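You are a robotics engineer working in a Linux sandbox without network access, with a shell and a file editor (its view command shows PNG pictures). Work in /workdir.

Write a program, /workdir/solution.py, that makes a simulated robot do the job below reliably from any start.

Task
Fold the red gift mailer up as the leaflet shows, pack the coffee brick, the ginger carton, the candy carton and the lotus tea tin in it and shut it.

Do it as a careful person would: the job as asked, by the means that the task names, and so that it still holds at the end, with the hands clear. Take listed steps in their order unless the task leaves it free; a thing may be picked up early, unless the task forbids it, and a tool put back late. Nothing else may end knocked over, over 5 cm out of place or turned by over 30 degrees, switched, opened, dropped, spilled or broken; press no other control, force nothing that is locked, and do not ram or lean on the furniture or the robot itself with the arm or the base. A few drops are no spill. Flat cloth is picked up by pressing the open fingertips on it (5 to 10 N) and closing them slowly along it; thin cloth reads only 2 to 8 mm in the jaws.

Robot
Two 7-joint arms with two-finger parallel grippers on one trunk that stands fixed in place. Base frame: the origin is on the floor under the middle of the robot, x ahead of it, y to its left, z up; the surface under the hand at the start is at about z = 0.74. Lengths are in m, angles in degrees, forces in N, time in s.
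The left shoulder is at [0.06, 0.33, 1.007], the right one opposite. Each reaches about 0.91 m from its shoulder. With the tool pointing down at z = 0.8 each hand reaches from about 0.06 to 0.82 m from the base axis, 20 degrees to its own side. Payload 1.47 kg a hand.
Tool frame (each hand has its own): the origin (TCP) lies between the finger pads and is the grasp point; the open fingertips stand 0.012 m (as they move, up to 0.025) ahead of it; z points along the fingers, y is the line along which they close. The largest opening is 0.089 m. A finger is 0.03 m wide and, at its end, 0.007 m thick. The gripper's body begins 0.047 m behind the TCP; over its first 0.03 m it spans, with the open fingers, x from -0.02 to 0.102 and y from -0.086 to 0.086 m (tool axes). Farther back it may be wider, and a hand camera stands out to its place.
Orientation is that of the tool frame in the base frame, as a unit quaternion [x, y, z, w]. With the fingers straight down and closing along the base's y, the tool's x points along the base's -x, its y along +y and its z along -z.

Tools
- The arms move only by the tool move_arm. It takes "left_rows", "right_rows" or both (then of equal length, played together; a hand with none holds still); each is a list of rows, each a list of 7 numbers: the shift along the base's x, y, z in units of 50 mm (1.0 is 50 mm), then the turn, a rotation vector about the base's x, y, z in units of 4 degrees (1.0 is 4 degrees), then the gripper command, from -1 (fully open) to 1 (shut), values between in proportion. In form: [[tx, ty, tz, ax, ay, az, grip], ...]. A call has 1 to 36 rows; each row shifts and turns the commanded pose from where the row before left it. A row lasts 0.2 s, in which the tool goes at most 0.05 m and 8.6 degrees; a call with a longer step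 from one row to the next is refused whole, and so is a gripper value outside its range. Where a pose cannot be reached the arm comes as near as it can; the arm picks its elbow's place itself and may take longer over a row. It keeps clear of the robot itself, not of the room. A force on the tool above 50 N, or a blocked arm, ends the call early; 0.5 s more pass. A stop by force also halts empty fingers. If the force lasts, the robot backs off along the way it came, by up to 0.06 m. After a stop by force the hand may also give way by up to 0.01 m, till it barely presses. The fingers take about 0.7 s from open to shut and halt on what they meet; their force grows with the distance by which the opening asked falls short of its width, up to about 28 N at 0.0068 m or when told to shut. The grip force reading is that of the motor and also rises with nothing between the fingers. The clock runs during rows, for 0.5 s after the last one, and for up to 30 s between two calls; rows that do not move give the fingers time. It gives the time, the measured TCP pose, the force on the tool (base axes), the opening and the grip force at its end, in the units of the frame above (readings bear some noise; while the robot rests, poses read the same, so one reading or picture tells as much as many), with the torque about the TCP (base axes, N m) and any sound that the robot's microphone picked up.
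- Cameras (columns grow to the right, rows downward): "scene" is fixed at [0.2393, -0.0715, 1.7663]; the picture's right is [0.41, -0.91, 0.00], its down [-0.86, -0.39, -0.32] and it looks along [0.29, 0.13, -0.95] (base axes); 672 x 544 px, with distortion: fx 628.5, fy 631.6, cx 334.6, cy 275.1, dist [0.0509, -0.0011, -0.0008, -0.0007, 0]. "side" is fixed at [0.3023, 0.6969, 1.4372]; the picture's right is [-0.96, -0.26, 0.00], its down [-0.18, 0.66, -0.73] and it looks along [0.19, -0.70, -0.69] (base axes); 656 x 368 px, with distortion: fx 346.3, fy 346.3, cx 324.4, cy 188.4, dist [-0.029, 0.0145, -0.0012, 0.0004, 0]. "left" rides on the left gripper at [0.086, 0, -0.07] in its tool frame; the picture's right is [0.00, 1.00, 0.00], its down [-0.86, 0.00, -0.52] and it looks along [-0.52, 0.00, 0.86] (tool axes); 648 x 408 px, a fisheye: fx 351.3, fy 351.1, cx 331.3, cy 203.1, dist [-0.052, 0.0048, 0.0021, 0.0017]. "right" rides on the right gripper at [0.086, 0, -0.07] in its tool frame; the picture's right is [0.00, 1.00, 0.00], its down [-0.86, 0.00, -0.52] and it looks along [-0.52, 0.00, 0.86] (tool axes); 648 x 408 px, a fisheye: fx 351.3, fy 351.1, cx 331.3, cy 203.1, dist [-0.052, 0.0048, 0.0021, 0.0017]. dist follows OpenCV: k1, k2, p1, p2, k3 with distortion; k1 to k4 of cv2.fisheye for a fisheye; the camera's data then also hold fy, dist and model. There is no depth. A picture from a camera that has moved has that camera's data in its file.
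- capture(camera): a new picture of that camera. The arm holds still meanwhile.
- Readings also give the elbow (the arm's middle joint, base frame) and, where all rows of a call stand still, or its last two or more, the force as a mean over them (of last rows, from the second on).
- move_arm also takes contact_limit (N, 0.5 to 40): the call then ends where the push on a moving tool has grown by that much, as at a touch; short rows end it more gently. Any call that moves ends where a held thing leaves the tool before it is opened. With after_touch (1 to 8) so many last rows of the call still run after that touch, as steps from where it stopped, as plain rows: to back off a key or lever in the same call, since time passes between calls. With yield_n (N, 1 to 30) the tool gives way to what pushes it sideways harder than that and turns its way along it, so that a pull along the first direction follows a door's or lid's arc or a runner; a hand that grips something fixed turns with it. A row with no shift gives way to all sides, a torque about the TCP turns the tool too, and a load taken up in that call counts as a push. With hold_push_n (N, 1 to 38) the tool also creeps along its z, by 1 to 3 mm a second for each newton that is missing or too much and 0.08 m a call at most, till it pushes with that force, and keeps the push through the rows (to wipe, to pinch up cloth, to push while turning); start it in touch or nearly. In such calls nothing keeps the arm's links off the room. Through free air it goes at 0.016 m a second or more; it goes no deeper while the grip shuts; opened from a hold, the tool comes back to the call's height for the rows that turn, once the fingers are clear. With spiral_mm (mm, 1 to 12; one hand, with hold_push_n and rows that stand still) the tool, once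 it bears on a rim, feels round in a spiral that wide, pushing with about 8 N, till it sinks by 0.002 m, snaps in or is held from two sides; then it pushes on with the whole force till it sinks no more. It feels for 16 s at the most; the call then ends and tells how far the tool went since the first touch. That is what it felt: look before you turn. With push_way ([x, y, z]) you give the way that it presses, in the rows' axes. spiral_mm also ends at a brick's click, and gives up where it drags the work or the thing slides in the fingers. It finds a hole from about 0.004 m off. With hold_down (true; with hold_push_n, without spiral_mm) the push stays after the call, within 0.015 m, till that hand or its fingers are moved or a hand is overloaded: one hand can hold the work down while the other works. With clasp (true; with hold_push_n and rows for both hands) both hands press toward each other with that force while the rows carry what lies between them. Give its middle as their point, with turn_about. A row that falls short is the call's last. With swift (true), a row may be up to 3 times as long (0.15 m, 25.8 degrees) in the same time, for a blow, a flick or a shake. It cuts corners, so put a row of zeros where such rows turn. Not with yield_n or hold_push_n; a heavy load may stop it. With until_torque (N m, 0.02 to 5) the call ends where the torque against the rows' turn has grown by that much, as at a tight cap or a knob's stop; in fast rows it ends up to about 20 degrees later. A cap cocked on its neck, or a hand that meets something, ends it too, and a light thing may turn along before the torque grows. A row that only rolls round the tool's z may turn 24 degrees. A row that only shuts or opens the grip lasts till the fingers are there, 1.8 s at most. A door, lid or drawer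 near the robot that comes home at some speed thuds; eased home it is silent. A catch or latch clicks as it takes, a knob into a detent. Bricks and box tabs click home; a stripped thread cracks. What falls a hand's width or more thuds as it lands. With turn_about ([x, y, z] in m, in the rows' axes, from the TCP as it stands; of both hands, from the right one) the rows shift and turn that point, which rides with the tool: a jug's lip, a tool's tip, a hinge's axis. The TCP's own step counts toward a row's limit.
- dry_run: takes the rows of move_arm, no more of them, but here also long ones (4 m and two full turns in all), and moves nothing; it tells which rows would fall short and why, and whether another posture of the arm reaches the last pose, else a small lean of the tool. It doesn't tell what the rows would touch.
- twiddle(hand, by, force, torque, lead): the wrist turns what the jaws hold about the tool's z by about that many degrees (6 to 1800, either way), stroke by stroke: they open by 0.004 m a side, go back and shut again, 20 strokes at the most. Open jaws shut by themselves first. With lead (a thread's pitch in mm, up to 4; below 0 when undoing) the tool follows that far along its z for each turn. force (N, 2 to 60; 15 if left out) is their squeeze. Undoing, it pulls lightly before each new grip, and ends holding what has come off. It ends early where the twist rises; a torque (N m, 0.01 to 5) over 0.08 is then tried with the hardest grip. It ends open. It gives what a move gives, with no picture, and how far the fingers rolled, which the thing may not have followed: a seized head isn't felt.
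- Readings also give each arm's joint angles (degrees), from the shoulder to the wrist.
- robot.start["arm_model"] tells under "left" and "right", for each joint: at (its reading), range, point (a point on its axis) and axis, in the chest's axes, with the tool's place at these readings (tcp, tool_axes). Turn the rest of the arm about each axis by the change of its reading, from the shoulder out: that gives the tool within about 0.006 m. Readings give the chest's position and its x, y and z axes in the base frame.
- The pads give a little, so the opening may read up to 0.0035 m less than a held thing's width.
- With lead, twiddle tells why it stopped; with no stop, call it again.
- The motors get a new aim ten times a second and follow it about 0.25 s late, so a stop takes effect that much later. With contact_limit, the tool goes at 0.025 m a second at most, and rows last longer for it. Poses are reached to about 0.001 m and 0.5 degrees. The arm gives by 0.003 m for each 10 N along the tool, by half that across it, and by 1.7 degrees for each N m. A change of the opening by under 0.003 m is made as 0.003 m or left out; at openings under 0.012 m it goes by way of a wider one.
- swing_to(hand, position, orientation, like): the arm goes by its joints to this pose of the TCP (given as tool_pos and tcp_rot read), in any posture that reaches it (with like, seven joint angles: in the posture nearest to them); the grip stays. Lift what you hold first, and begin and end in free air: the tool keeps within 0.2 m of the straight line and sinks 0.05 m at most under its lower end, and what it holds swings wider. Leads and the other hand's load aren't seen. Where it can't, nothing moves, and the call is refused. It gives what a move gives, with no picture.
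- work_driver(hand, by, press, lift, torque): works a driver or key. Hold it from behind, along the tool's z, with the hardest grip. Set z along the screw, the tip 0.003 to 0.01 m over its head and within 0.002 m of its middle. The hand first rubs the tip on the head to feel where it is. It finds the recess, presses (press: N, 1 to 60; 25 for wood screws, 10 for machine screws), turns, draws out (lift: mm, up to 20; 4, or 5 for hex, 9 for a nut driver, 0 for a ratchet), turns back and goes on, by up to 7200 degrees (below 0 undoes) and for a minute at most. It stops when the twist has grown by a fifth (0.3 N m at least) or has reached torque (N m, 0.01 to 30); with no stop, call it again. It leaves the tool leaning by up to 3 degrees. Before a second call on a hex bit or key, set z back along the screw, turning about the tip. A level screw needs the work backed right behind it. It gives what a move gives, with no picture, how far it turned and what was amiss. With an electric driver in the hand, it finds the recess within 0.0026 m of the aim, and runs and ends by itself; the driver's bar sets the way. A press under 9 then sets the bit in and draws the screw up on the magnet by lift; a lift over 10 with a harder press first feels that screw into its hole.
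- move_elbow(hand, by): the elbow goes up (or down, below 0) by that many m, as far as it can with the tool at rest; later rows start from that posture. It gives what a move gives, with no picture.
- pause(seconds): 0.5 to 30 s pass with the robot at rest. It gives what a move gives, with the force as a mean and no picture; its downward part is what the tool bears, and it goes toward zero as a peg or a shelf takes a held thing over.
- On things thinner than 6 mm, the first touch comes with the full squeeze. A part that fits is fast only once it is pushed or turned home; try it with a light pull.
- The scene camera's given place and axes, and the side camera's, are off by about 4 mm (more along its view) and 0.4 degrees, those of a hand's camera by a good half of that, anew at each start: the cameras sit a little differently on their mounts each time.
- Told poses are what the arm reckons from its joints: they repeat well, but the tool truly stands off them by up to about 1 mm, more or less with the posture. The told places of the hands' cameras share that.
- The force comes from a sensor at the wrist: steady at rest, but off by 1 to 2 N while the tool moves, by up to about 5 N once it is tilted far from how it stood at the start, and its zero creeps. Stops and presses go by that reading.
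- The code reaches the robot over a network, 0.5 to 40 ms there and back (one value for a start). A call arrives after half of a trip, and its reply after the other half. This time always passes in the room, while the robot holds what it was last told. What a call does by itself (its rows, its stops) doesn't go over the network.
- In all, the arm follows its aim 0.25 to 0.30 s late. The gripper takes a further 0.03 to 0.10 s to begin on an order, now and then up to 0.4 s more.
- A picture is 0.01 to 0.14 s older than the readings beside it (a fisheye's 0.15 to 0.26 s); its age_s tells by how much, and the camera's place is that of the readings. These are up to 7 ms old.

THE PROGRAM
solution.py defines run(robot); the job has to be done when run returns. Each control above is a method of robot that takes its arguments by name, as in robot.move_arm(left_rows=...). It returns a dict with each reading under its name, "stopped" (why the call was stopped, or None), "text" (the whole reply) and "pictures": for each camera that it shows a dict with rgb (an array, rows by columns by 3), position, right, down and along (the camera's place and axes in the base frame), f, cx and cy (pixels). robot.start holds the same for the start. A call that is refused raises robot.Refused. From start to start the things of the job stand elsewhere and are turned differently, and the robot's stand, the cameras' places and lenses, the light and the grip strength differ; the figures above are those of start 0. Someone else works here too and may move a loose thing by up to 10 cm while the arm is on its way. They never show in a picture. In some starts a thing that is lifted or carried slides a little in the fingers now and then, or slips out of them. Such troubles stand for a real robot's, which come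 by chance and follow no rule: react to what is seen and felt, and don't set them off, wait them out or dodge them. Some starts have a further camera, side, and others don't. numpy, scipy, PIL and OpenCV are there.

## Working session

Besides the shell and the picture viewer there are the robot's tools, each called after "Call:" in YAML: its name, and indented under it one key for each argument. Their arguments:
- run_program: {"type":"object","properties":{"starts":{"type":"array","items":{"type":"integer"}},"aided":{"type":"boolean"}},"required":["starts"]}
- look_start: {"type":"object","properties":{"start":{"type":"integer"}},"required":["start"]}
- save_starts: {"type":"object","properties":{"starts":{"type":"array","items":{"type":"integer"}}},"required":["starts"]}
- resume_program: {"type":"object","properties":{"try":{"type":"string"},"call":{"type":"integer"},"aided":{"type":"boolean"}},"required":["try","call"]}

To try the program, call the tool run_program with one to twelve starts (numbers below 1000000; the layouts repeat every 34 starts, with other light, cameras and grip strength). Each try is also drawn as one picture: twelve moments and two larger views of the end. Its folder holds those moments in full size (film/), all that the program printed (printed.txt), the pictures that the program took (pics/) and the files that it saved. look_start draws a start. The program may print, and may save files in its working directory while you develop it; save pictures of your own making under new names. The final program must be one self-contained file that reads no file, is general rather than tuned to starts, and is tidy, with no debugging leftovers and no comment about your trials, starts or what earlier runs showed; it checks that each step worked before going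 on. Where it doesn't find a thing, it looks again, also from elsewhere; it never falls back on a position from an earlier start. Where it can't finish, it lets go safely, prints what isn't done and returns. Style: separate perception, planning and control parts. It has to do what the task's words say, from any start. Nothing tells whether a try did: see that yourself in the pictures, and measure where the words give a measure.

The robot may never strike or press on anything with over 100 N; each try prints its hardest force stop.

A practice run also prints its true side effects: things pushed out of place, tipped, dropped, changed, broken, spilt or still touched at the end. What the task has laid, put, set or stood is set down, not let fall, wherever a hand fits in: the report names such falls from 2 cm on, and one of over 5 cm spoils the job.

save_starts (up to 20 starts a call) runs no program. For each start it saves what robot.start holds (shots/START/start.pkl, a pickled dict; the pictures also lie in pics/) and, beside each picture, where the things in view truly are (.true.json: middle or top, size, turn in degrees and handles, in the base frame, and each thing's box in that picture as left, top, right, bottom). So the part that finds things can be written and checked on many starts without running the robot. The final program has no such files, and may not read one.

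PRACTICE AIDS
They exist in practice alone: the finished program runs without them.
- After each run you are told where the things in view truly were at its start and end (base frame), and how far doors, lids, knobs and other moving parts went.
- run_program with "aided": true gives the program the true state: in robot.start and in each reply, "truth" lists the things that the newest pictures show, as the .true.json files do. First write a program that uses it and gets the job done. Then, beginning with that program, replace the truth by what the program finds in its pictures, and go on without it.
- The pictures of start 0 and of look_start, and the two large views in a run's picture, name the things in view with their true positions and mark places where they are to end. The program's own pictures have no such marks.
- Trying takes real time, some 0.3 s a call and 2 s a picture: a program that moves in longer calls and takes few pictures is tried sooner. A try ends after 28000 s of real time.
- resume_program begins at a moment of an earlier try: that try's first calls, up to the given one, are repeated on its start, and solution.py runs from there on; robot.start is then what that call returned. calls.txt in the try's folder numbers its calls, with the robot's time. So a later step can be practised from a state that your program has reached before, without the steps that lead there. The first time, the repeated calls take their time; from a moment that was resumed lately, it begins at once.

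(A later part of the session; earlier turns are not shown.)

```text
truly, at the end (base frame, m): red gift mailer middle [0.535, 0.003, 0.741], turned -90.0 degrees; coffee brick middle [0.506, 0.038, 0.756], turned 90.0 degrees; red gift mailer inside top [0.539, 0.003, 0.743], turned -90.0 degrees; ginger carton middle [0.565, -0.035, 0.755], turned 89.0 degrees; candy carton middle [0.514, -0.046, 0.754], turned 90.0 degrees; lotus tea tin middle [0.564, 0.051, 0.756], turned 154.0 degrees; red gift mailer left wall top middle [0.535, 0.103, 0.8], turned to 92.7 degrees (shut 90.0, open 0.0); red gift mailer right wall top middle [0.535, -0.097, 0.8], turned to 92.3 degrees (shut 90.0, open 0.0); red gift mailer left front ear middle [0.501, 0.103, 0.77], turned to 89.5 degrees (shut 90.0, open 0.0); red gift mailer right front ear middle [0.501, -0.097, 0.77], turned to 89.5 degrees (shut 90.0, open 0.0); red gift mailer left outer wall middle [0.535, 0.107, 0.771], turned to 89.5 degrees (shut 90.0, open 0.0); red gift mailer right outer wall middle [0.535, -0.101, 0.771], turned to 89.5 degrees (shut 90.0, open 0.0); red gift mailer left lid wing middle [0.535, 0.095, 0.776], turned to 88.9 degrees (shut 90.0, open 0.0); red gift mailer right lid wing middle [0.535, -0.089, 0.776], turned to 88.9 degrees (shut 90.0, open 0.0); red gift mailer left inner wall middle [0.535, 0.099, 0.771], turned to 86.6 degrees (shut 90.0, open 0.0); red gift mailer right inner wall middle [0.535, -0.093, 0.771], turned to 87.0 degrees (shut 90.0, open 0.0)
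truly, parts that move: red gift mailer right lid wing turns from 90 (shut) to 0 (open) degrees: 0 at the start, -0.2 to 91.7 on the way, 88.9 at the end; red gift mailer lid turns from 90 (shut) to 0 (open) degrees: -0 at the start, -27.5 to 91.1 on the way, 91.1 at the end; red gift mailer right back ear turns from 90 (shut) to 0 (open) degrees: 0 at the start, -4.4 to 153.2 on the way, 89.5 at the end; red gift mailer back wall turns from 90 (shut) to 0 (open) degrees: -0 at the start, -0.8 to 105.9 on the way, 91.1 at the end; red gift mailer tuck flap turns from 90 (shut) to 0 (open) degrees: -0 at the start, -0 to 117.7 on the way, 88.5 at the end; red gift mailer right outer wall turns from 90 (shut) to 0 (open) degrees: -0 at the start, -0 to 90.5 on the way, 89.5 at the end; red gift mailer left lid wing turns from 90 (shut) to 0 (open) degrees: 0 at the start, 0 to 92 on the way, 88.9 at the end; red gift mailer right wall top turns from 90 (shut) to 0 (open) degrees: 0 at the start, 0 to 98.3 on the way, 92.3 at the end
The mailer is folded, packed and shut.

start 162: the program ran to its end; ended at 650 s after 420 calls; force stops 0; side effects: none; picture: runs/092_start162/film.png
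truly, at the start (base frame, m): red gift mailer middle [0.474, -0.003, 0.741], turned -99.0 degrees; coffee brick middle [0.633, 0.233, 0.753], turned 140.0 degrees; red gift mailer inside top [0.478, -0.004, 0.743], turned -99.0 degrees; ginger carton middle [0.449, 0.36, 0.752], turned -1.0 degrees; candy carton middle [0.482, -0.33, 0.751], turned 157.0 degrees; lotus tea tin middle [0.461, -0.424, 0.753], turned 109.0 degrees; red gift mailer left inner wall middle [0.506, 0.192, 0.741], turned to 0.0 degrees (shut 90.0, open 0.0); red gift mailer left wall top middle [0.5, 0.16, 0.741], turned to 0.0 degrees (shut 90.0, open 0.0); red gift mailer left back ear middle [0.582, 0.107, 0.741], turned to 0.0 degrees (shut 90.0, open 0.0); red gift mailer left outer wall middle [0.495, 0.128, 0.741], turned to -0.0 degrees (shut 90.0, open 0.0); red gift mailer right inner wall middle [0.442, -0.199, 0.741], turned to 0.0 degrees (shut 90.0, open 0.0); red gift mailer right back ear middle [0.541, -0.143, 0.741], turned to 0.0 degrees (shut 90.0, open 0.0); red gift mailer left lid wing middle [0.669, 0.08, 0.741], turned to 0.0 degrees (shut 90.0, open 0.0); red gift mailer right wall top middle [0.447, -0.167, 0.741], turned to 0.0 degrees (shut 90.0, open 0.0); red gift mailer left front ear middle [0.407, 0.136, 0.741], turned to -0.0 degrees (shut 90.0, open 0.0); red gift mailer right lid wing middle [0.633, -0.145, 0.741], turned to 0.0 degrees (shut 90.0, open 0.0)
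truly, at the end (base frame, m): red gift mailer middle [0.537, 0.004, 0.741], turned -90.0 degrees; coffee brick middle [0.512, 0.04, 0.756], turned 90.0 degrees; red gift mailer inside top [0.541, 0.004, 0.743], turned -90.0 degrees; ginger carton middle [0.569, -0.033, 0.755], turned 89.0 degrees; candy carton middle [0.518, -0.045, 0.754], turned 89.0 degrees; lotus tea tin middle [0.569, 0.053, 0.756], turned -132.0 degrees; red gift mailer right wall top middle [0.537, -0.097, 0.801], turned to 90.4 degrees (shut 90.0, open 0.0); red gift mailer left wall top middle [0.538, 0.104, 0.801], turned to 88.4 degrees (shut 90.0, open 0.0); red gift mailer left front ear middle [0.504, 0.104, 0.77], turned to 89.5 degrees (shut 90.0, open 0.0); red gift mailer right front ear middle [0.503, -0.096, 0.77], turned to 89.5 degrees (shut 90.0, open 0.0); red gift mailer right outer wall middle [0.537, -0.1, 0.771], turned to 89.5 degrees (shut 90.0, open 0.0); red gift mailer left outer wall middle [0.538, 0.107, 0.771], turned to 89.5 degrees (shut 90.0, open 0.0); red gift mailer right lid wing middle [0.537, -0.089, 0.776], turned to 88.9 degrees (shut 90.0, open 0.0); red gift mailer left lid wing middle [0.538, 0.096, 0.776], turned to 88.9 degrees (shut 90.0, open 0.0); red gift mailer right inner wall middle [0.537, -0.093, 0.771], turned to 88.9 degrees (shut 90.0, open 0.0); red gift mailer left inner wall middle [0.538, 0.1, 0.772], turned to 90.9 degrees (shut 90.0, open 0.0)
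truly, parts that move: red gift mailer left inner wall turns from 90 (shut) to 0 (open) degrees: 0 at the start, 0 to 110.1 on the way, 90.9 at the end; red gift mailer left wall top turns from 90 (shut) to 0 (open) degrees: 0 at the start, 0 to 98.2 on the way, 88.4 at the end; red gift mailer left back ear turns from 90 (shut) to 0 (open) degrees: 0 at the start, -1.1 to 153.9 on the way, 89.5 at the end; red gift mailer left outer wall turns from 90 (shut) to 0 (open) degrees: -0 at the start, -0.3 to 90.5 on the way, 89.5 at the end; red gift mailer right inner wall turns from 90 (shut) to 0 (open) degrees: 0 at the start, 0 to 110.2 on the way, 88.9 at the end; red gift mailer right back ear turns from 90 (shut) to 0 (open) degrees: 0 at the start, -3.8 to 150.3 on the way, 89.5 at the end; red gift mailer left lid wing turns from 90 (shut) to 0 (open) degrees: 0 at the start, -0.3 to 92.3 on the way, 88.9 at the end; red gift mailer right wall top turns from 90 (shut) to 0 (open) degrees: 0 at the start, 0 to 98.2 on the way, 90.4 at the end
The lotus tea tin slipped out of the fingers.
The mailer is folded, packed and shut.

start 163: the program ran to its end; ended at 600 s after 389 calls; force stops 0; side effects: none; picture: runs/092_start163/film.png
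truly, at the start (base frame, m): red gift mailer middle [0.532, -0.109, 0.741], turned -69.0 degrees; coffee brick middle [0.603, 0.157, 0.753], turned -71.0 degrees; red gift mailer inside top [0.536, -0.107, 0.743], turned -69.0 degrees; ginger carton middle [0.557, 0.268, 0.752], turned 12.0 degrees; candy carton middle [0.729, -0.528, 0.751], turned 137.0 degrees; lotus tea tin middle [0.559, -0.421, 0.753], turned 124.0 degrees; red gift mailer left inner wall middle [0.461, 0.076, 0.741], turned to 0.0 degrees (shut 90.0, open 0.0); red gift mailer left wall top middle [0.473, 0.046, 0.741], turned to 0.0 degrees (shut 90.0, open 0.0); red gift mailer left outer wall middle [0.485, 0.016, 0.741], turned to -0.0 degrees (shut 90.0, open 0.0); red gift mailer left front ear middle [0.404, -0.022, 0.741], turned to -0.0 degrees (shut 90.0, open 0.0); red gift mailer left back ear middle [0.57, 0.042, 0.741], turned to 0.0 degrees (shut 90.0, open 0.0); red gift mailer left lid wing middle [0.659, 0.062, 0.741], turned to 0.0 degrees (shut 90.0, open 0.0); red gift mailer front wall middle [0.449, -0.141, 0.741], turned to 0.0 degrees (shut 90.0, open 0.0); red gift mailer back wall middle [0.617, -0.076, 0.741], turned to -0.0 degrees (shut 90.0, open 0.0); red gift mailer right front ear middle [0.495, -0.259, 0.741], turned to -0.0 degrees (shut 90.0, open 0.0); red gift mailer lid middle [0.699, -0.044, 0.741], turned to -0.0 degrees (shut 90.0, open 0.0)
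truly, at the end (base frame, m): red gift mailer middle [0.538, 0.003, 0.741], turned -90.0 degrees; coffee brick middle [0.51, 0.037, 0.756], turned -90.0 degrees; red gift mailer inside top [0.542, 0.003, 0.743], turned -90.0 degrees; ginger carton middle [0.567, -0.036, 0.755], turned 89.0 degrees; candy carton middle [0.518, -0.044, 0.754], turned 89.0 degrees; lotus tea tin middle [0.568, 0.052, 0.756], turned -176.0 degrees; red gift mailer right wall top middle [0.538, -0.098, 0.8], turned to 91.8 degrees (shut 90.0, open 0.0); red gift mailer left wall top middle [0.539, 0.103, 0.8], turned to 92.8 degrees (shut 90.0, open 0.0); red gift mailer right front ear middle [0.504, -0.097, 0.77], turned to 89.5 degrees (shut 90.0, open 0.0); red gift mailer left front ear middle [0.505, 0.103, 0.77], turned to 89.5 degrees (shut 90.0, open 0.0); red gift mailer right outer wall middle [0.538, -0.101, 0.771], turned to 89.5 degrees (shut 90.0, open 0.0); red gift mailer left outer wall middle [0.539, 0.106, 0.771], turned to 89.5 degrees (shut 90.0, open 0.0); red gift mailer right lid wing middle [0.538, -0.09, 0.776], turned to 88.9 degrees (shut 90.0, open 0.0); red gift mailer left lid wing middle [0.539, 0.095, 0.776], turned to 88.9 degrees (shut 90.0, open 0.0); red gift mailer right inner wall middle [0.538, -0.094, 0.771], turned to 87.5 degrees (shut 90.0, open 0.0); red gift mailer left inner wall middle [0.539, 0.099, 0.771], turned to 86.5 degrees (shut 90.0, open 0.0)
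truly, parts that move: red gift mailer left inner wall turns from 90 (shut) to 0 (open) degrees: 0 at the start, 0 to 109.9 on the way, 86.5 at the end; red gift mailer left wall top turns from 90 (shut) to 0 (open) degrees: 0 at the start, 0 to 98.3 on the way, 92.8 at the end; red gift mailer left outer wall turns from 90 (shut) to 0 (open) degrees: -0 at the start, -0.4 to 90.5 on the way, 89.5 at the end; red gift mailer left front ear turns from 90 (shut) to 0 (open) degrees: -0 at the start, -6.6 to 157.6 on the way, 89.5 at the end; red gift mailer left back ear turns from 90 (shut) to 0 (open) degrees: 0 at the start, -1 to 153.8 on the way, 89.5 at the end; red gift mailer left lid wing turns from 90 (shut) to 0 (open) degrees: 0 at the start, -0.5 to 92.9 on the way, 88.9 at the end; red gift mailer front wall turns from 90 (shut) to 0 (open) degrees: 0 at the start, -0.1 to 139.1 on the way, 89.2 at the end; red gift mailer back wall turns from 90 (shut) to 0 (open) degrees: -0 at the start, -0.9 to 106.6 on the way, 91.2 at the end
The mailer is folded, packed and shut.

start 164: the program ran to its end; ended at 647 s after 413 calls; force stops 0; side effects: none; picture: runs/092_start164/film.png
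truly, at the start (base frame, m): red gift mailer middle [0.552, 0.091, 0.741], turned -86.0 degrees; coffee brick middle [0.503, 0.396, 0.753], turned 123.0 degrees; red gift mailer inside top [0.556, 0.091, 0.743], turned -86.0 degrees; ginger carton middle [0.7, 0.356, 0.752], turned 31.0 degrees; candy carton middle [0.494, -0.384, 0.751], turned 148.0 degrees; lotus tea tin middle [0.726, -0.164, 0.753], turned -67.0 degrees; red gift mailer left inner wall middle [0.537, 0.288, 0.741], turned to 0.0 degrees (shut 90.0, open 0.0); red gift mailer left wall top middle [0.539, 0.256, 0.741], turned to 0.0 degrees (shut 90.0, open 0.0); red gift mailer left front ear middle [0.454, 0.21, 0.741], turned to -0.0 degrees (shut 90.0, open 0.0); red gift mailer left outer wall middle [0.542, 0.223, 0.741], turned to -0.0 degrees (shut 90.0, open 0.0); red gift mailer right front ear middle [0.473, -0.042, 0.741], turned to -0.0 degrees (shut 90.0, open 0.0); red gift mailer right inner wall middle [0.567, -0.107, 0.741], turned to 0.0 degrees (shut 90.0, open 0.0); red gift mailer right wall top middle [0.565, -0.075, 0.741], turned to 0.0 degrees (shut 90.0, open 0.0); red gift mailer right outer wall middle [0.562, -0.042, 0.741], turned to -0.0 degrees (shut 90.0, open 0.0); red gift mailer left back ear middle [0.631, 0.224, 0.741], turned to 0.0 degrees (shut 90.0, open 0.0); red gift mailer front wall middle [0.462, 0.084, 0.741], turned to 0.0 degrees (shut 90.0, open 0.0)
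truly, at the end (base frame, m): red gift mailer middle [0.536, -0.001, 0.741], turned -91.0 degrees; coffee brick middle [0.509, 0.035, 0.756], turned 89.0 degrees; red gift mailer inside top [0.54, -0.001, 0.743], turned -91.0 degrees; candy carton middle [0.516, -0.048, 0.754], turned 88.0 degrees; lotus tea tin middle [0.567, 0.046, 0.756], turned -129.0 degrees; red gift mailer right wall top middle [0.535, -0.101, 0.8], turned to 91.6 degrees (shut 90.0, open 0.0); red gift mailer left wall top middle [0.538, 0.099, 0.8], turned to 92.7 degrees (shut 90.0, open 0.0); red gift mailer right front ear middle [0.501, -0.1, 0.77], turned to 89.5 degrees (shut 90.0, open 0.0); red gift mailer left front ear middle [0.504, 0.1, 0.77], turned to 89.5 degrees (shut 90.0, open 0.0); red gift mailer right outer wall middle [0.535, -0.105, 0.771], turned to 89.5 degrees (shut 90.0, open 0.0); red gift mailer right lid wing middle [0.535, -0.093, 0.776], turned to 88.9 degrees (shut 90.0, open 0.0); red gift mailer left outer wall middle [0.538, 0.103, 0.771], turned to 89.5 degrees (shut 90.0, open 0.0); red gift mailer left lid wing middle [0.538, 0.091, 0.776], turned to 88.9 degrees (shut 90.0, open 0.0); red gift mailer right inner wall middle [0.535, -0.097, 0.771], turned to 87.7 degrees (shut 90.0, open 0.0); red gift mailer left inner wall middle [0.538, 0.095, 0.771], turned to 86.6 degrees (shut 90.0, open 0.0); red gift mailer right back ear middle [0.568, -0.102, 0.769], turned to 89.5 degrees (shut 90.0, open 0.0)
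truly, parts that move: red gift mailer left inner wall turns from 90 (shut) to 0 (open) degrees: 0 at the start, 0 to 109.9 on the way, 86.6 at the end; red gift mailer left wall top turns from 90 (shut) to 0 (open) degrees: 0 at the start, 0 to 98 on the way, 92.7 at the end; red gift mailer left front ear turns from 90 (shut) to 0 (open) degrees: -0 at the start, -6.4 to 157.2 on the way, 89.5 at the end; red gift mailer left outer wall turns from 90 (shut) to 0 (open) degrees: -0 at the start, -0.2 to 90.5 on the way, 89.5 at the end; red gift mailer right front ear turns from 90 (shut) to 0 (open) degrees: -0 at the start, -30.9 to 156.6 on the way, 89.5 at the end; red gift mailer right inner wall turns from 90 (shut) to 0 (open) degrees: 0 at the start, 0 to 110.2 on the way, 87.7 at the end; red gift mailer right wall top turns from 90 (shut) to 0 (open) degrees: 0 at the start, 0 to 98 on the way, 91.6 at the end; red gift mailer right outer wall turns from 90 (shut) to 0 (open) degrees: -0 at the start, -0 to 90.5 on the way, 89.5 at the end
The ginger carton is not where it was.
The mailer is folded, packed and shut.

start 165: the program ran to its end; ended at 642 s after 420 calls; force stops 0; side effects: none; picture: runs/092_start165/film.png
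truly, at the start (base frame, m): red gift mailer middle [0.443, 0.064, 0.741], turned -89.0 degrees; coffee brick middle [0.425, 0.443, 0.753], turned -164.0 degrees; red gift mailer inside top [0.447, 0.064, 0.743], turned -89.0 degrees; ginger carton middle [0.574, 0.295, 0.752], turned -59.0 degrees; candy carton middle [0.548, -0.379, 0.751], turned -20.0 degrees; lotus tea tin middle [0.685, -0.245, 0.753], turned -127.0 degrees; red gift mailer right wall top middle [0.445, -0.102, 0.741], turned to 0.0 degrees (shut 90.0, open 0.0); red gift mailer right inner wall middle [0.446, -0.134, 0.741], turned to 0.0 degrees (shut 90.0, open 0.0); red gift mailer right outer wall middle [0.445, -0.069, 0.741], turned to -0.0 degrees (shut 90.0, open 0.0); red gift mailer right back ear middle [0.534, -0.062, 0.741], turned to 0.0 degrees (shut 90.0, open 0.0); red gift mailer right front ear middle [0.356, -0.064, 0.741], turned to -0.0 degrees (shut 90.0, open 0.0); red gift mailer left outer wall middle [0.441, 0.197, 0.741], turned to -0.0 degrees (shut 90.0, open 0.0); red gift mailer left wall top middle [0.44, 0.23, 0.741], turned to 0.0 degrees (shut 90.0, open 0.0); red gift mailer left inner wall middle [0.44, 0.262, 0.741], turned to 0.0 degrees (shut 90.0, open 0.0); red gift mailer left front ear middle [0.352, 0.189, 0.741], turned to -0.0 degrees (shut 90.0, open 0.0); red gift mailer right lid wing middle [0.624, -0.047, 0.741], turned to 0.0 degrees (shut 90.0, open 0.0)
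truly, at the end (base frame, m): red gift mailer middle [0.537, 0.001, 0.741], turned -90.0 degrees; coffee brick middle [0.506, 0.036, 0.756], turned 90.0 degrees; red gift mailer inside top [0.541, 0.001, 0.743], turned -90.0 degrees; ginger carton middle [0.565, -0.038, 0.755], turned -90.0 degrees; candy carton middle [0.516, -0.045, 0.754], turned -91.0 degrees; lotus tea tin middle [0.566, 0.05, 0.756], turned 173.0 degrees; red gift mailer right wall top middle [0.536, -0.099, 0.8], turned to 92.1 degrees (shut 90.0, open 0.0); red gift mailer left wall top middle [0.537, 0.101, 0.8], turned to 92.7 degrees (shut 90.0, open 0.0); red gift mailer right front ear middle [0.502, -0.099, 0.77], turned to 89.5 degrees (shut 90.0, open 0.0); red gift mailer left front ear middle [0.503, 0.101, 0.77], turned to 89.5 degrees (shut 90.0, open 0.0); red gift mailer right outer wall middle [0.536, -0.102, 0.771], turned to 89.5 degrees (shut 90.0, open 0.0); red gift mailer right lid wing middle [0.537, -0.091, 0.776], turned to 88.9 degrees (shut 90.0, open 0.0); red gift mailer left outer wall middle [0.537, 0.105, 0.771], turned to 89.5 degrees (shut 90.0, open 0.0); red gift mailer left lid wing middle [0.537, 0.094, 0.776], turned to 88.9 degrees (shut 90.0, open 0.0); red gift mailer right inner wall middle [0.536, -0.095, 0.771], turned to 87.2 degrees (shut 90.0, open 0.0); red gift mailer left inner wall middle [0.537, 0.098, 0.771], turned to 86.6 degrees (shut 90.0, open 0.0)
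truly, parts that move: red gift mailer right wall top turns from 90 (shut) to 0 (open) degrees: 0 at the start, 0 to 98.2 on the way, 92.1 at the end; red gift mailer right inner wall turns from 90 (shut) to 0 (open) degrees: 0 at the start, 0 to 109.4 on the way, 87.2 at the end; red gift mailer right outer wall turns from 90 (shut) to 0 (open) degrees: -0 at the start, -0 to 90.5 on the way, 89.5 at the end; red gift mailer right back ear turns from 90 (shut) to 0 (open) degrees: 0 at the start, -4 to 152.4 on the way, 89.5 at the end; red gift mailer right front ear turns from 90 (shut) to 0 (open) degrees: -0 at the start, -28.7 to 157.3 on the way, 89.5 at the end; red gift mailer left outer wall turns from 90 (shut) to 0 (open) degrees: -0 at the start, -0.1 to 90.5 on the way, 89.5 at the end; red gift mailer left wall top turns from 90 (shut) to 0 (open) degrees: 0 at the start, 0 to 98.3 on the way, 92.7 at the end; red gift mailer left inner wall turns from 90 (shut) to 0 (open) degrees: 0 at the start, 0 to 110.2 on the way, 86.6 at the end
The coffee brick slipped out of the fingers.
The mailer is folded, packed and shut.

start 166: the program ran to its end; ended at 586 s after 400 calls; force stops 0; side effects: none; picture: runs/092_start166/film.png
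truly, at the start (base frame, m): red gift mailer middle [0.453, 0.03, 0.741], turned -85.0 degrees; coffee brick middle [0.485, 0.332, 0.753], turned 109.0 degrees; red gift mailer inside top [0.457, 0.03, 0.743], turned -85.0 degrees; ginger carton middle [0.606, 0.28, 0.752], turned -112.0 degrees; candy carton middle [0.518, -0.255, 0.751], turned 124.0 degrees; lotus tea tin middle [0.696, -0.305, 0.753], turned 53.0 degrees; red gift mailer right wall top middle [0.468, -0.135, 0.742], turned to -0.0 degrees (shut 90.0, open 0.0); red gift mailer right outer wall middle [0.465, -0.102, 0.742], turned to -0.0 degrees (shut 90.0, open 0.0); red gift mailer right inner wall middle [0.471, -0.167, 0.742], turned to -0.0 degrees (shut 90.0, open 0.0); red gift mailer right front ear middle [0.376, -0.105, 0.742], turned to -0.0 degrees (shut 90.0, open 0.0); red gift mailer right back ear middle [0.553, -0.088, 0.741], turned to 0.0 degrees (shut 90.0, open 0.0); red gift mailer front wall middle [0.363, 0.021, 0.742], turned to 0.0 degrees (shut 90.0, open 0.0); red gift mailer back wall middle [0.542, 0.039, 0.741], turned to 0.0 degrees (shut 90.0, open 0.0); red gift mailer right lid wing middle [0.642, -0.066, 0.742], turned to 0.0 degrees (shut 90.0, open 0.0); red gift mailer left outer wall middle [0.44, 0.162, 0.742], turned to 0.0 degrees (shut 90.0, open 0.0); red gift mailer left wall top middle [0.437, 0.195, 0.742], turned to -0.0 degrees (shut 90.0, open 0.0)
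truly, at the end (base frame, m): red gift mailer middle [0.537, 0.001, 0.741], turned -90.0 degrees; coffee brick middle [0.51, 0.036, 0.756], turned 90.0 degrees; red gift mailer inside top [0.541, 0.001, 0.743], turned -90.0 degrees; ginger carton middle [0.568, -0.038, 0.755], turned -90.0 degrees; lotus tea tin middle [0.566, 0.05, 0.756], turned 113.0 degrees; red gift mailer right wall top middle [0.536, -0.099, 0.8], turned to 92.3 degrees (shut 90.0, open 0.0); red gift mailer left wall top middle [0.537, 0.101, 0.8], turned to 92.8 degrees (shut 90.0, open 0.0); red gift mailer right front ear middle [0.502, -0.099, 0.77], turned to 89.5 degrees (shut 90.0, open 0.0); red gift mailer left front ear middle [0.503, 0.101, 0.77], turned to 89.5 degrees (shut 90.0, open 0.0); red gift mailer right outer wall middle [0.536, -0.102, 0.771], turned to 89.5 degrees (shut 90.0, open 0.0); red gift mailer left outer wall middle [0.537, 0.105, 0.771], turned to 89.5 degrees (shut 90.0, open 0.0); red gift mailer right lid wing middle [0.536, -0.091, 0.776], turned to 88.9 degrees (shut 90.0, open 0.0); red gift mailer left lid wing middle [0.537, 0.094, 0.776], turned to 88.9 degrees (shut 90.0, open 0.0); red gift mailer right inner wall middle [0.536, -0.095, 0.771], turned to 87.0 degrees (shut 90.0, open 0.0); red gift mailer left inner wall middle [0.537, 0.098, 0.771], turned to 86.5 degrees (shut 90.0, open 0.0); red gift mailer right back ear middle [0.569, -0.099, 0.769], turned to 89.5 degrees (shut 90.0, open 0.0)
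truly, parts that move: red gift mailer right wall top turns from 90 (shut) to 0 (open) degrees: -0 at the start, -0 to 98.2 on the way, 92.3 at the end; red gift mailer right outer wall turns from 90 (shut) to 0 (open) degrees: -0 at the start, -0 to 90.5 on the way, 89.5 at the end; red gift mailer right inner wall turns from 90 (shut) to 0 (open) degrees: -0 at the start, -0 to 108.9 on the way, 87 at the end; red gift mailer right front ear turns from 90 (shut) to 0 (open) degrees: -0 at the start, -29.8 to 155.8 on the way, 89.5 at the end; red gift mailer right back ear turns from 90 (shut) to 0 (open) degrees: 0 at the start, -3.4 to 150.7 on the way, 89.5 at the end; red gift mailer front wall turns from 90 (shut) to 0 (open) degrees: 0 at the start, 0 to 139.1 on the way, 89.2 at the end; red gift mailer back wall turns from 90 (shut) to 0 (open) degrees: 0 at the start, -0.6 to 107.2 on the way, 91.2 at the end; red gift mailer right lid wing turns from 90 (shut) to 0 (open) degrees: 0 at the start, 0 to 91.7 on the way, 88.9 at the end
The mailer is folded, packed and shut.

start 168: the program ran to its end; ended at 659 s after 435 calls; force stops 0; side effects: none; picture: runs/092_start168/film.png
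truly, at the start (base frame, m): red gift mailer middle [0.54, -0.064, 0.741], turned -101.0 degrees; coffee brick middle [0.378, 0.239, 0.753], turned -88.0 degrees; red gift mailer inside top [0.543, -0.064, 0.743], turned -101.0 degrees; ginger carton middle [0.496, 0.241, 0.752], turned -21.0 degrees; candy carton middle [0.415, -0.359, 0.751], turned 119.0 degrees; lotus tea tin middle [0.661, -0.337, 0.753], turned 60.0 degrees; red gift mailer right inner wall middle [0.501, -0.258, 0.741], turned to 0.0 degrees (shut 90.0, open 0.0); red gift mailer right wall top middle [0.507, -0.226, 0.741], turned to 0.0 degrees (shut 90.0, open 0.0); red gift mailer right outer wall middle [0.514, -0.194, 0.741], turned to -0.0 degrees (shut 90.0, open 0.0); red gift mailer right back ear middle [0.602, -0.205, 0.741], turned to 0.0 degrees (shut 90.0, open 0.0); red gift mailer left front ear middle [0.477, 0.078, 0.741], turned to -0.0 degrees (shut 90.0, open 0.0); red gift mailer left inner wall middle [0.578, 0.131, 0.741], turned to 0.0 degrees (shut 90.0, open 0.0); red gift mailer left wall top middle [0.572, 0.099, 0.741], turned to 0.0 degrees (shut 90.0, open 0.0); red gift mailer right front ear middle [0.428, -0.171, 0.741], turned to -0.0 degrees (shut 90.0, open 0.0); red gift mailer right lid wing middle [0.694, -0.21, 0.741], turned to 0.0 degrees (shut 90.0, open 0.0); red gift mailer left outer wall middle [0.565, 0.067, 0.741], turned to -0.0 degrees (shut 90.0, open 0.0)
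truly, at the end (base frame, m): red gift mailer middle [0.537, 0.002, 0.741], turned -90.0 degrees; coffee brick middle [0.51, 0.037, 0.756], turned -90.0 degrees; red gift mailer inside top [0.541, 0.002, 0.743], turned -90.0 degrees; ginger carton middle [0.566, -0.037, 0.755], turned -91.0 degrees; lotus tea tin middle [0.568, 0.05, 0.756], turned 118.0 degrees; red gift mailer right wall top middle [0.537, -0.099, 0.8], turned to 92.0 degrees (shut 90.0, open 0.0); red gift mailer left wall top middle [0.538, 0.102, 0.8], turned to 92.9 degrees (shut 90.0, open 0.0); red gift mailer left front ear middle [0.504, 0.102, 0.77], turned to 89.5 degrees (shut 90.0, open 0.0); red gift mailer right outer wall middle [0.537, -0.102, 0.771], turned to 89.5 degrees (shut 90.0, open 0.0); red gift mailer left outer wall middle [0.538, 0.105, 0.771], turned to 89.5 degrees (shut 90.0, open 0.0); red gift mailer right lid wing middle [0.537, -0.091, 0.776], turned to 88.9 degrees (shut 90.0, open 0.0); red gift mailer left lid wing middle [0.538, 0.094, 0.776], turned to 88.9 degrees (shut 90.0, open 0.0); red gift mailer right inner wall middle [0.537, -0.095, 0.771], turned to 87.3 degrees (shut 90.0, open 0.0); red gift mailer left inner wall middle [0.538, 0.098, 0.771], turned to 86.4 degrees (shut 90.0, open 0.0); red gift mailer right back ear middle [0.57, -0.099, 0.769], turned to 89.5 degrees (shut 90.0, open 0.0); red gift mailer left back ear middle [0.571, 0.102, 0.769], turned to 89.5 degrees (shut 90.0, open 0.0)
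truly, parts that move: red gift mailer right inner wall turns from 90 (shut) to 0 (open) degrees: 0 at the start, 0 to 109.3 on the way, 87.3 at the end; red gift mailer right wall top turns from 90 (shut) to 0 (open) degrees: 0 at the start, 0 to 98 on the way, 92 at the end; red gift mailer right outer wall turns from 90 (shut) to 0 (open) degrees: -0 at the start, -0 to 90.5 on the way, 89.5 at the end; red gift mailer right back ear turns from 90 (shut) to 0 (open) degrees: 0 at the start, -5.2 to 150.8 on the way, 89.5 at the end; red gift mailer left front ear turns from 90 (shut) to 0 (open) degrees: -0 at the start, -6.7 to 155.5 on the way, 89.5 at the end; red gift mailer left inner wall turns from 90 (shut) to 0 (open) degrees: 0 at the start, 0 to 110 on the way, 86.4 at the end; red gift mailer left wall top turns from 90 (shut) to 0 (open) degrees: 0 at the start, 0 to 97.9 on the way, 92.9 at the end; red gift mailer right front ear turns from 90 (shut) to 0 (open) degrees: -0 at the start, -29.4 to 155.8 on the way, 89.5 at the end
The ginger carton slipped out of the fingers.
The mailer is folded, packed and shut.
```

```bash
cd /workdir && cat dev/ends.py && python dev/ends.py 092 && ls runs/092_start159 runs/092_start159/film && ls runs/092_start159/pics | tail -12
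```

```text
import sys,glob,json,os,numpy as np
from PIL import Image,ImageDraw
def crop(f,pt,half,size=190):
    j=json.load(open(f[:-4]+'.json')); j=j.get('camera',j) if isinstance(j.get('camera'),dict) else j
    d=np.array(pt)-j['position']; x,y,z=(d@np.array(j[k]) for k in('right','down','along')); F=j.get('f',j.get('fx'))
    r=np.hypot(x,y); s=np.arctan2(r,z)/r if j.get('model')=='fisheye' else 1/z
    u,v=j['cx']+F*x*s,j['cy']+F*y*s
    return Image.open(f).convert('RGB').crop((u-half,v-half*.8,u+half,v+half*.8)).resize((size,int(size*.8)),Image.LANCZOS)
D=sorted(glob.glob(f'runs/{sys.argv[1]}_start*'),key=lambda d:int(d.split('start')[1]))
W,H=190,152; im=Image.new('RGB',(W*6,H*((len(D)+1)//2)))
for i,d in enumerate(D):
    sc=sorted(glob.glob(d+'/pics/*_scene.png')); le=sorted(glob.glob(d+'/pics/*_left.png')); ri=sorted(glob.glob(d+'/pics/*_right.png'))
    for k,(f,h) in enumerate(((ri[-2],95),(le[-1],130),(ri[-1],130))):
        c=crop(f,(0.536,0,0.775),h); c=c.rotate(180) if k else c
        im.paste(c,(W*(3*(i%2)+k),H*(i//2)))
    ImageDraw.Draw(im).text((W*3*(i%2)+3,H*(i//2)+3),d.split('start')[1],fill='white')
im.save('view/ends.png')
runs/092_start159:
calls.txt
film
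film.png
pics
printed.txt
solution.py

runs/092_start159/film:
00_0s.png
01_30s.png
02_73s.png
03_107s.png
04_165s.png
05_213s.png
06_309s.png
07_384s.png
08_426s.png
09_478s.png
10_563s.png
11_606s.png
375_left.json
375_left.png
376_right.json
376_right.png
377_scene.json
377_scene.png
427_left.json
427_left.png
428_right.json
428_right.png
429_scene.json
429_scene.png
```

View /workdir/view/ends.png

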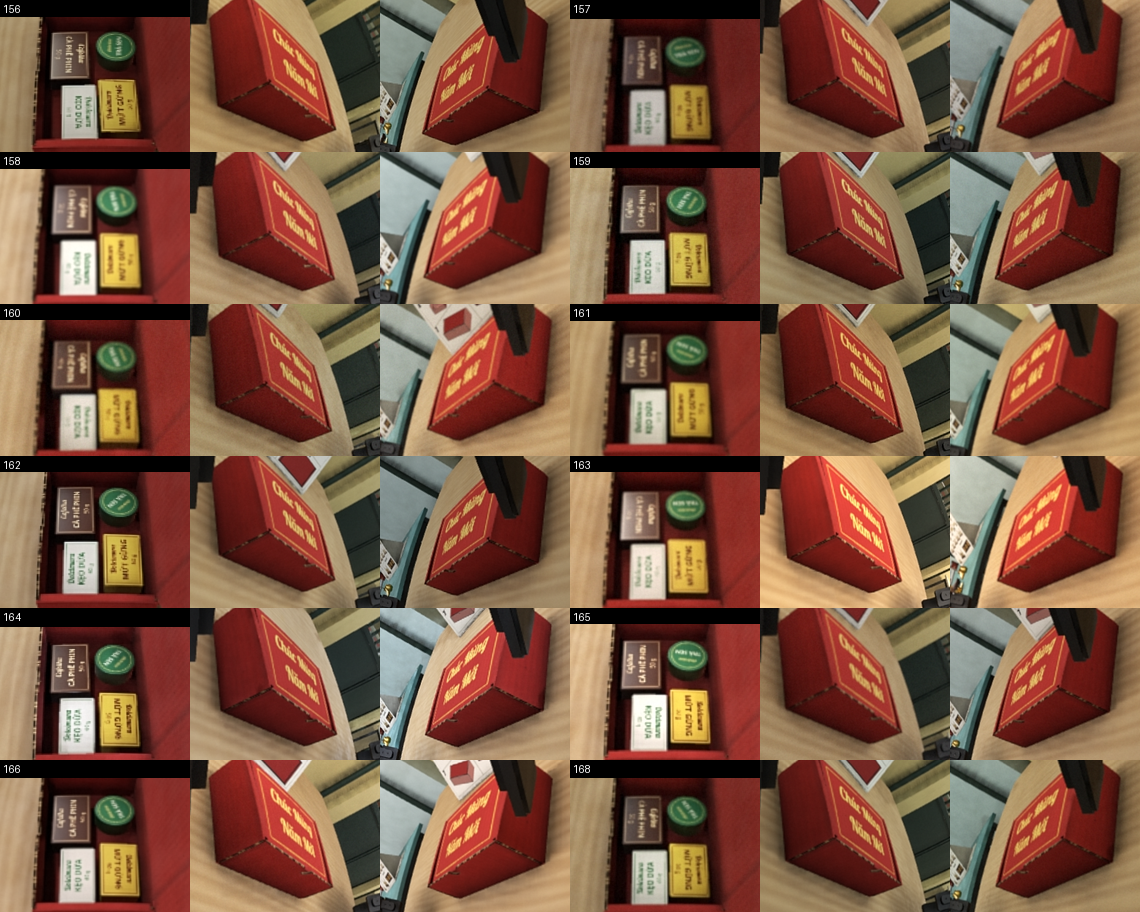

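Call:
run_program:
  starts: [169,170,171,172,173,174,175,176,177,178,179,180]

```text
start 169: the program ran to its end; ended at 675 s after 445 calls; force stops 1, the hardest at 93 N; side effects: none; picture: runs/093_start169/film.png
truly, at the start (base frame, m): red gift mailer middle [0.534, 0.026, 0.741], turned 160.0 degrees; coffee brick middle [0.464, 0.255, 0.753], turned -177.0 degrees; red gift mailer inside top [0.532, 0.022, 0.743], turned 160.0 degrees; ginger carton middle [0.567, 0.392, 0.752], turned 93.0 degrees; candy carton middle [0.563, -0.299, 0.751], turned -89.0 degrees; lotus tea tin middle [0.52, -0.408, 0.753], turned -31.0 degrees; red gift mailer lid middle [0.473, -0.142, 0.741], turned to -0.0 degrees (shut 90.0, open 0.0); red gift mailer tuck flap middle [0.444, -0.222, 0.741], turned to -0.0 degrees (shut 90.0, open 0.0); red gift mailer right lid wing middle [0.366, -0.105, 0.741], turned to 0.0 degrees (shut 90.0, open 0.0); red gift mailer right front ear middle [0.445, 0.152, 0.741], turned to -0.0 degrees (shut 90.0, open 0.0); red gift mailer back wall middle [0.503, -0.059, 0.741], turned to -0.0 degrees (shut 90.0, open 0.0); red gift mailer left lid wing middle [0.58, -0.182, 0.741], turned to 0.0 degrees (shut 90.0, open 0.0); red gift mailer right back ear middle [0.384, -0.015, 0.741], turned to 0.0 degrees (shut 90.0, open 0.0); red gift mailer front wall middle [0.564, 0.11, 0.741], turned to 0.0 degrees (shut 90.0, open 0.0); red gift mailer right outer wall middle [0.409, 0.071, 0.741], turned to -0.0 degrees (shut 90.0, open 0.0); red gift mailer right wall top middle [0.378, 0.082, 0.741], turned to -0.0 degrees (shut 90.0, open 0.0)
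truly, at the end (base frame, m): red gift mailer middle [0.538, 0.0, 0.741], turned -90.0 degrees; coffee brick middle [0.511, 0.034, 0.756], turned -90.0 degrees; red gift mailer inside top [0.542, 0.0, 0.743], turned -90.0 degrees; ginger carton middle [0.57, -0.037, 0.755], turned 90.0 degrees; candy carton middle [0.52, -0.047, 0.754], turned -90.0 degrees; lotus tea tin middle [0.568, 0.048, 0.756], turned 28.0 degrees; red gift mailer right wall top middle [0.539, -0.1, 0.8], turned to 90.8 degrees (shut 90.0, open 0.0); red gift mailer left wall top middle [0.538, 0.1, 0.8], turned to 92.7 degrees (shut 90.0, open 0.0); red gift mailer right front ear middle [0.505, -0.1, 0.77], turned to 89.5 degrees (shut 90.0, open 0.0); red gift mailer left front ear middle [0.504, 0.1, 0.77], turned to 89.5 degrees (shut 90.0, open 0.0); red gift mailer right outer wall middle [0.539, -0.104, 0.771], turned to 89.5 degrees (shut 90.0, open 0.0); red gift mailer left outer wall middle [0.537, 0.103, 0.771], turned to 89.5 degrees (shut 90.0, open 0.0); red gift mailer right lid wing middle [0.539, -0.092, 0.776], turned to 88.9 degrees (shut 90.0, open 0.0); red gift mailer left lid wing middle [0.538, 0.092, 0.776], turned to 88.9 degrees (shut 90.0, open 0.0); red gift mailer right inner wall middle [0.539, -0.096, 0.771], turned to 88.5 degrees (shut 90.0, open 0.0); red gift mailer left inner wall middle [0.538, 0.096, 0.771], turned to 86.6 degrees (shut 90.0, open 0.0)
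truly, parts that move: red gift mailer lid turns from 90 (shut) to 0 (open) degrees: -0 at the start, -28.1 to 91 on the way, 91 at the end; red gift mailer tuck flap turns from 90 (shut) to 0 (open) degrees: -0 at the start, -0 to 115.3 on the way, 88.6 at the end; red gift mailer right lid wing turns from 90 (shut) to 0 (open) degrees: 0 at the start, -0.2 to 91.7 on the way, 88.9 at the end; red gift mailer right front ear turns from 90 (shut) to 0 (open) degrees: -0 at the start, -28.2 to 157.2 on the way, 89.5 at the end; red gift mailer back wall turns from 90 (shut) to 0 (open) degrees: -0 at the start, -0.7 to 106.6 on the way, 91.2 at the end; red gift mailer left lid wing turns from 90 (shut) to 0 (open) degrees: 0 at the start, 0 to 92 on the way, 88.9 at the end; red gift mailer right back ear turns from 90 (shut) to 0 (open) degrees: 0 at the start, -5.1 to 150 on the way, 89.5 at the end; red gift mailer front wall turns from 90 (shut) to 0 (open) degrees: 0 at the start, 0 to 139.4 on the way, 89.2 at the end
Trouble: a move was stopped: stopped in row 10 (left hand): the force on the tool passed its limit at 93 N (the readings are from after the stop); the commanded pose is now the measured one
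The mailer is folded, packed and shut.

start 170: the program ran to its end; ended at 613 s after 400 calls; force stops 0; side effects: none; picture: runs/093_start170/film.png
truly, at the start (base frame, m): red gift mailer middle [0.429, 0.037, 0.741], turned -93.0 degrees; coffee brick middle [0.416, 0.361, 0.753], turned -22.0 degrees; red gift mailer inside top [0.433, 0.037, 0.743], turned -93.0 degrees; ginger carton middle [0.571, 0.282, 0.752], turned -132.0 degrees; candy carton middle [0.409, -0.353, 0.751], turned 60.0 degrees; lotus tea tin middle [0.6, -0.232, 0.753], turned 126.0 degrees; red gift mailer left outer wall middle [0.435, 0.17, 0.741], turned to -0.0 degrees (shut 90.0, open 0.0); red gift mailer left wall top middle [0.437, 0.202, 0.741], turned to 0.0 degrees (shut 90.0, open 0.0); red gift mailer left inner wall middle [0.438, 0.235, 0.741], turned to 0.0 degrees (shut 90.0, open 0.0); red gift mailer left front ear middle [0.346, 0.168, 0.741], turned to -0.0 degrees (shut 90.0, open 0.0); red gift mailer left back ear middle [0.524, 0.159, 0.741], turned to 0.0 degrees (shut 90.0, open 0.0); red gift mailer right inner wall middle [0.419, -0.161, 0.741], turned to 0.0 degrees (shut 90.0, open 0.0); red gift mailer right wall top middle [0.421, -0.129, 0.741], turned to 0.0 degrees (shut 90.0, open 0.0); red gift mailer right outer wall middle [0.422, -0.096, 0.741], turned to -0.0 degrees (shut 90.0, open 0.0); red gift mailer right back ear middle [0.511, -0.094, 0.741], turned to 0.0 degrees (shut 90.0, open 0.0); red gift mailer front wall middle [0.339, 0.041, 0.741], turned to 0.0 degrees (shut 90.0, open 0.0)
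truly, at the end (base frame, m): red gift mailer middle [0.536, 0.001, 0.741], turned -91.0 degrees; coffee brick middle [0.508, 0.036, 0.756], turned -91.0 degrees; red gift mailer inside top [0.54, 0.001, 0.743], turned -91.0 degrees; ginger carton middle [0.567, -0.037, 0.755], turned -91.0 degrees; candy carton middle [0.516, -0.047, 0.754], turned 89.0 degrees; lotus tea tin middle [0.568, 0.048, 0.756], turned 65.0 degrees; red gift mailer right wall top middle [0.535, -0.099, 0.8], turned to 91.7 degrees (shut 90.0, open 0.0); red gift mailer left wall top middle [0.537, 0.101, 0.8], turned to 92.6 degrees (shut 90.0, open 0.0); red gift mailer right front ear middle [0.501, -0.099, 0.77], turned to 89.5 degrees (shut 90.0, open 0.0); red gift mailer left front ear middle [0.503, 0.101, 0.77], turned to 89.5 degrees (shut 90.0, open 0.0); red gift mailer right outer wall middle [0.535, -0.103, 0.771], turned to 89.5 degrees (shut 90.0, open 0.0); red gift mailer right lid wing middle [0.535, -0.091, 0.776], turned to 88.9 degrees (shut 90.0, open 0.0); red gift mailer left outer wall middle [0.537, 0.104, 0.771], turned to 89.5 degrees (shut 90.0, open 0.0); red gift mailer left lid wing middle [0.537, 0.093, 0.776], turned to 88.9 degrees (shut 90.0, open 0.0); red gift mailer right inner wall middle [0.535, -0.095, 0.771], turned to 87.6 degrees (shut 90.0, open 0.0); red gift mailer left inner wall middle [0.537, 0.097, 0.771], turned to 86.7 degrees (shut 90.0, open 0.0)
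truly, parts that move: red gift mailer left outer wall turns from 90 (shut) to 0 (open) degrees: -0 at the start, -0.2 to 90.5 on the way, 89.5 at the end; red gift mailer left wall top turns from 90 (shut) to 0 (open) degrees: 0 at the start, 0 to 98 on the way, 92.6 at the end; red gift mailer left inner wall turns from 90 (shut) to 0 (open) degrees: 0 at the start, 0 to 109.7 on the way, 86.7 at the end; red gift mailer left front ear turns from 90 (shut) to 0 (open) degrees: -0 at the start, -6.6 to 157.1 on the way, 89.5 at the end; red gift mailer left back ear turns from 90 (shut) to 0 (open) degrees: 0 at the start, -1 to 153.4 on the way, 89.5 at the end; red gift mailer right inner wall turns from 90 (shut) to 0 (open) degrees: 0 at the start, 0 to 109.6 on the way, 87.6 at the end; red gift mailer right wall top turns from 90 (shut) to 0 (open) degrees: 0 at the start, 0 to 98 on the way, 91.7 at the end; red gift mailer right outer wall turns from 90 (shut) to 0 (open) degrees: -0 at the start, -0 to 90.5 on the way, 89.5 at the end
The mailer is folded, packed and shut.

start 171: the program ran to its end; ended at 582 s after 389 calls; force stops 0; side effects: none; picture: runs/093_start171/film.png
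truly, at the start (base frame, m): red gift mailer middle [0.556, -0.065, 0.741], turned -37.0 degrees; coffee brick middle [0.406, 0.239, 0.753], turned 61.0 degrees; red gift mailer inside top [0.559, -0.062, 0.743], turned -37.0 degrees; ginger carton middle [0.606, 0.298, 0.752], turned 139.0 degrees; candy carton middle [0.613, -0.447, 0.751], turned -74.0 degrees; lotus tea tin middle [0.499, -0.448, 0.753], turned -28.0 degrees; red gift mailer left back ear middle [0.509, 0.082, 0.741], turned to 0.0 degrees (shut 90.0, open 0.0); red gift mailer left inner wall middle [0.398, 0.055, 0.741], turned to 0.0 degrees (shut 90.0, open 0.0); red gift mailer left wall top middle [0.424, 0.035, 0.741], turned to 0.0 degrees (shut 90.0, open 0.0); red gift mailer left outer wall middle [0.45, 0.015, 0.741], turned to -0.0 degrees (shut 90.0, open 0.0); red gift mailer left lid wing middle [0.574, 0.147, 0.741], turned to 0.0 degrees (shut 90.0, open 0.0); red gift mailer left front ear middle [0.402, -0.059, 0.741], turned to -0.0 degrees (shut 90.0, open 0.0); red gift mailer back wall middle [0.611, 0.007, 0.741], turned to -0.0 degrees (shut 90.0, open 0.0); red gift mailer lid middle [0.664, 0.077, 0.741], turned to -0.0 degrees (shut 90.0, open 0.0); red gift mailer right front ear middle [0.604, -0.212, 0.741], turned to -0.0 degrees (shut 90.0, open 0.0); red gift mailer front wall middle [0.502, -0.137, 0.741], turned to 0.0 degrees (shut 90.0, open 0.0)
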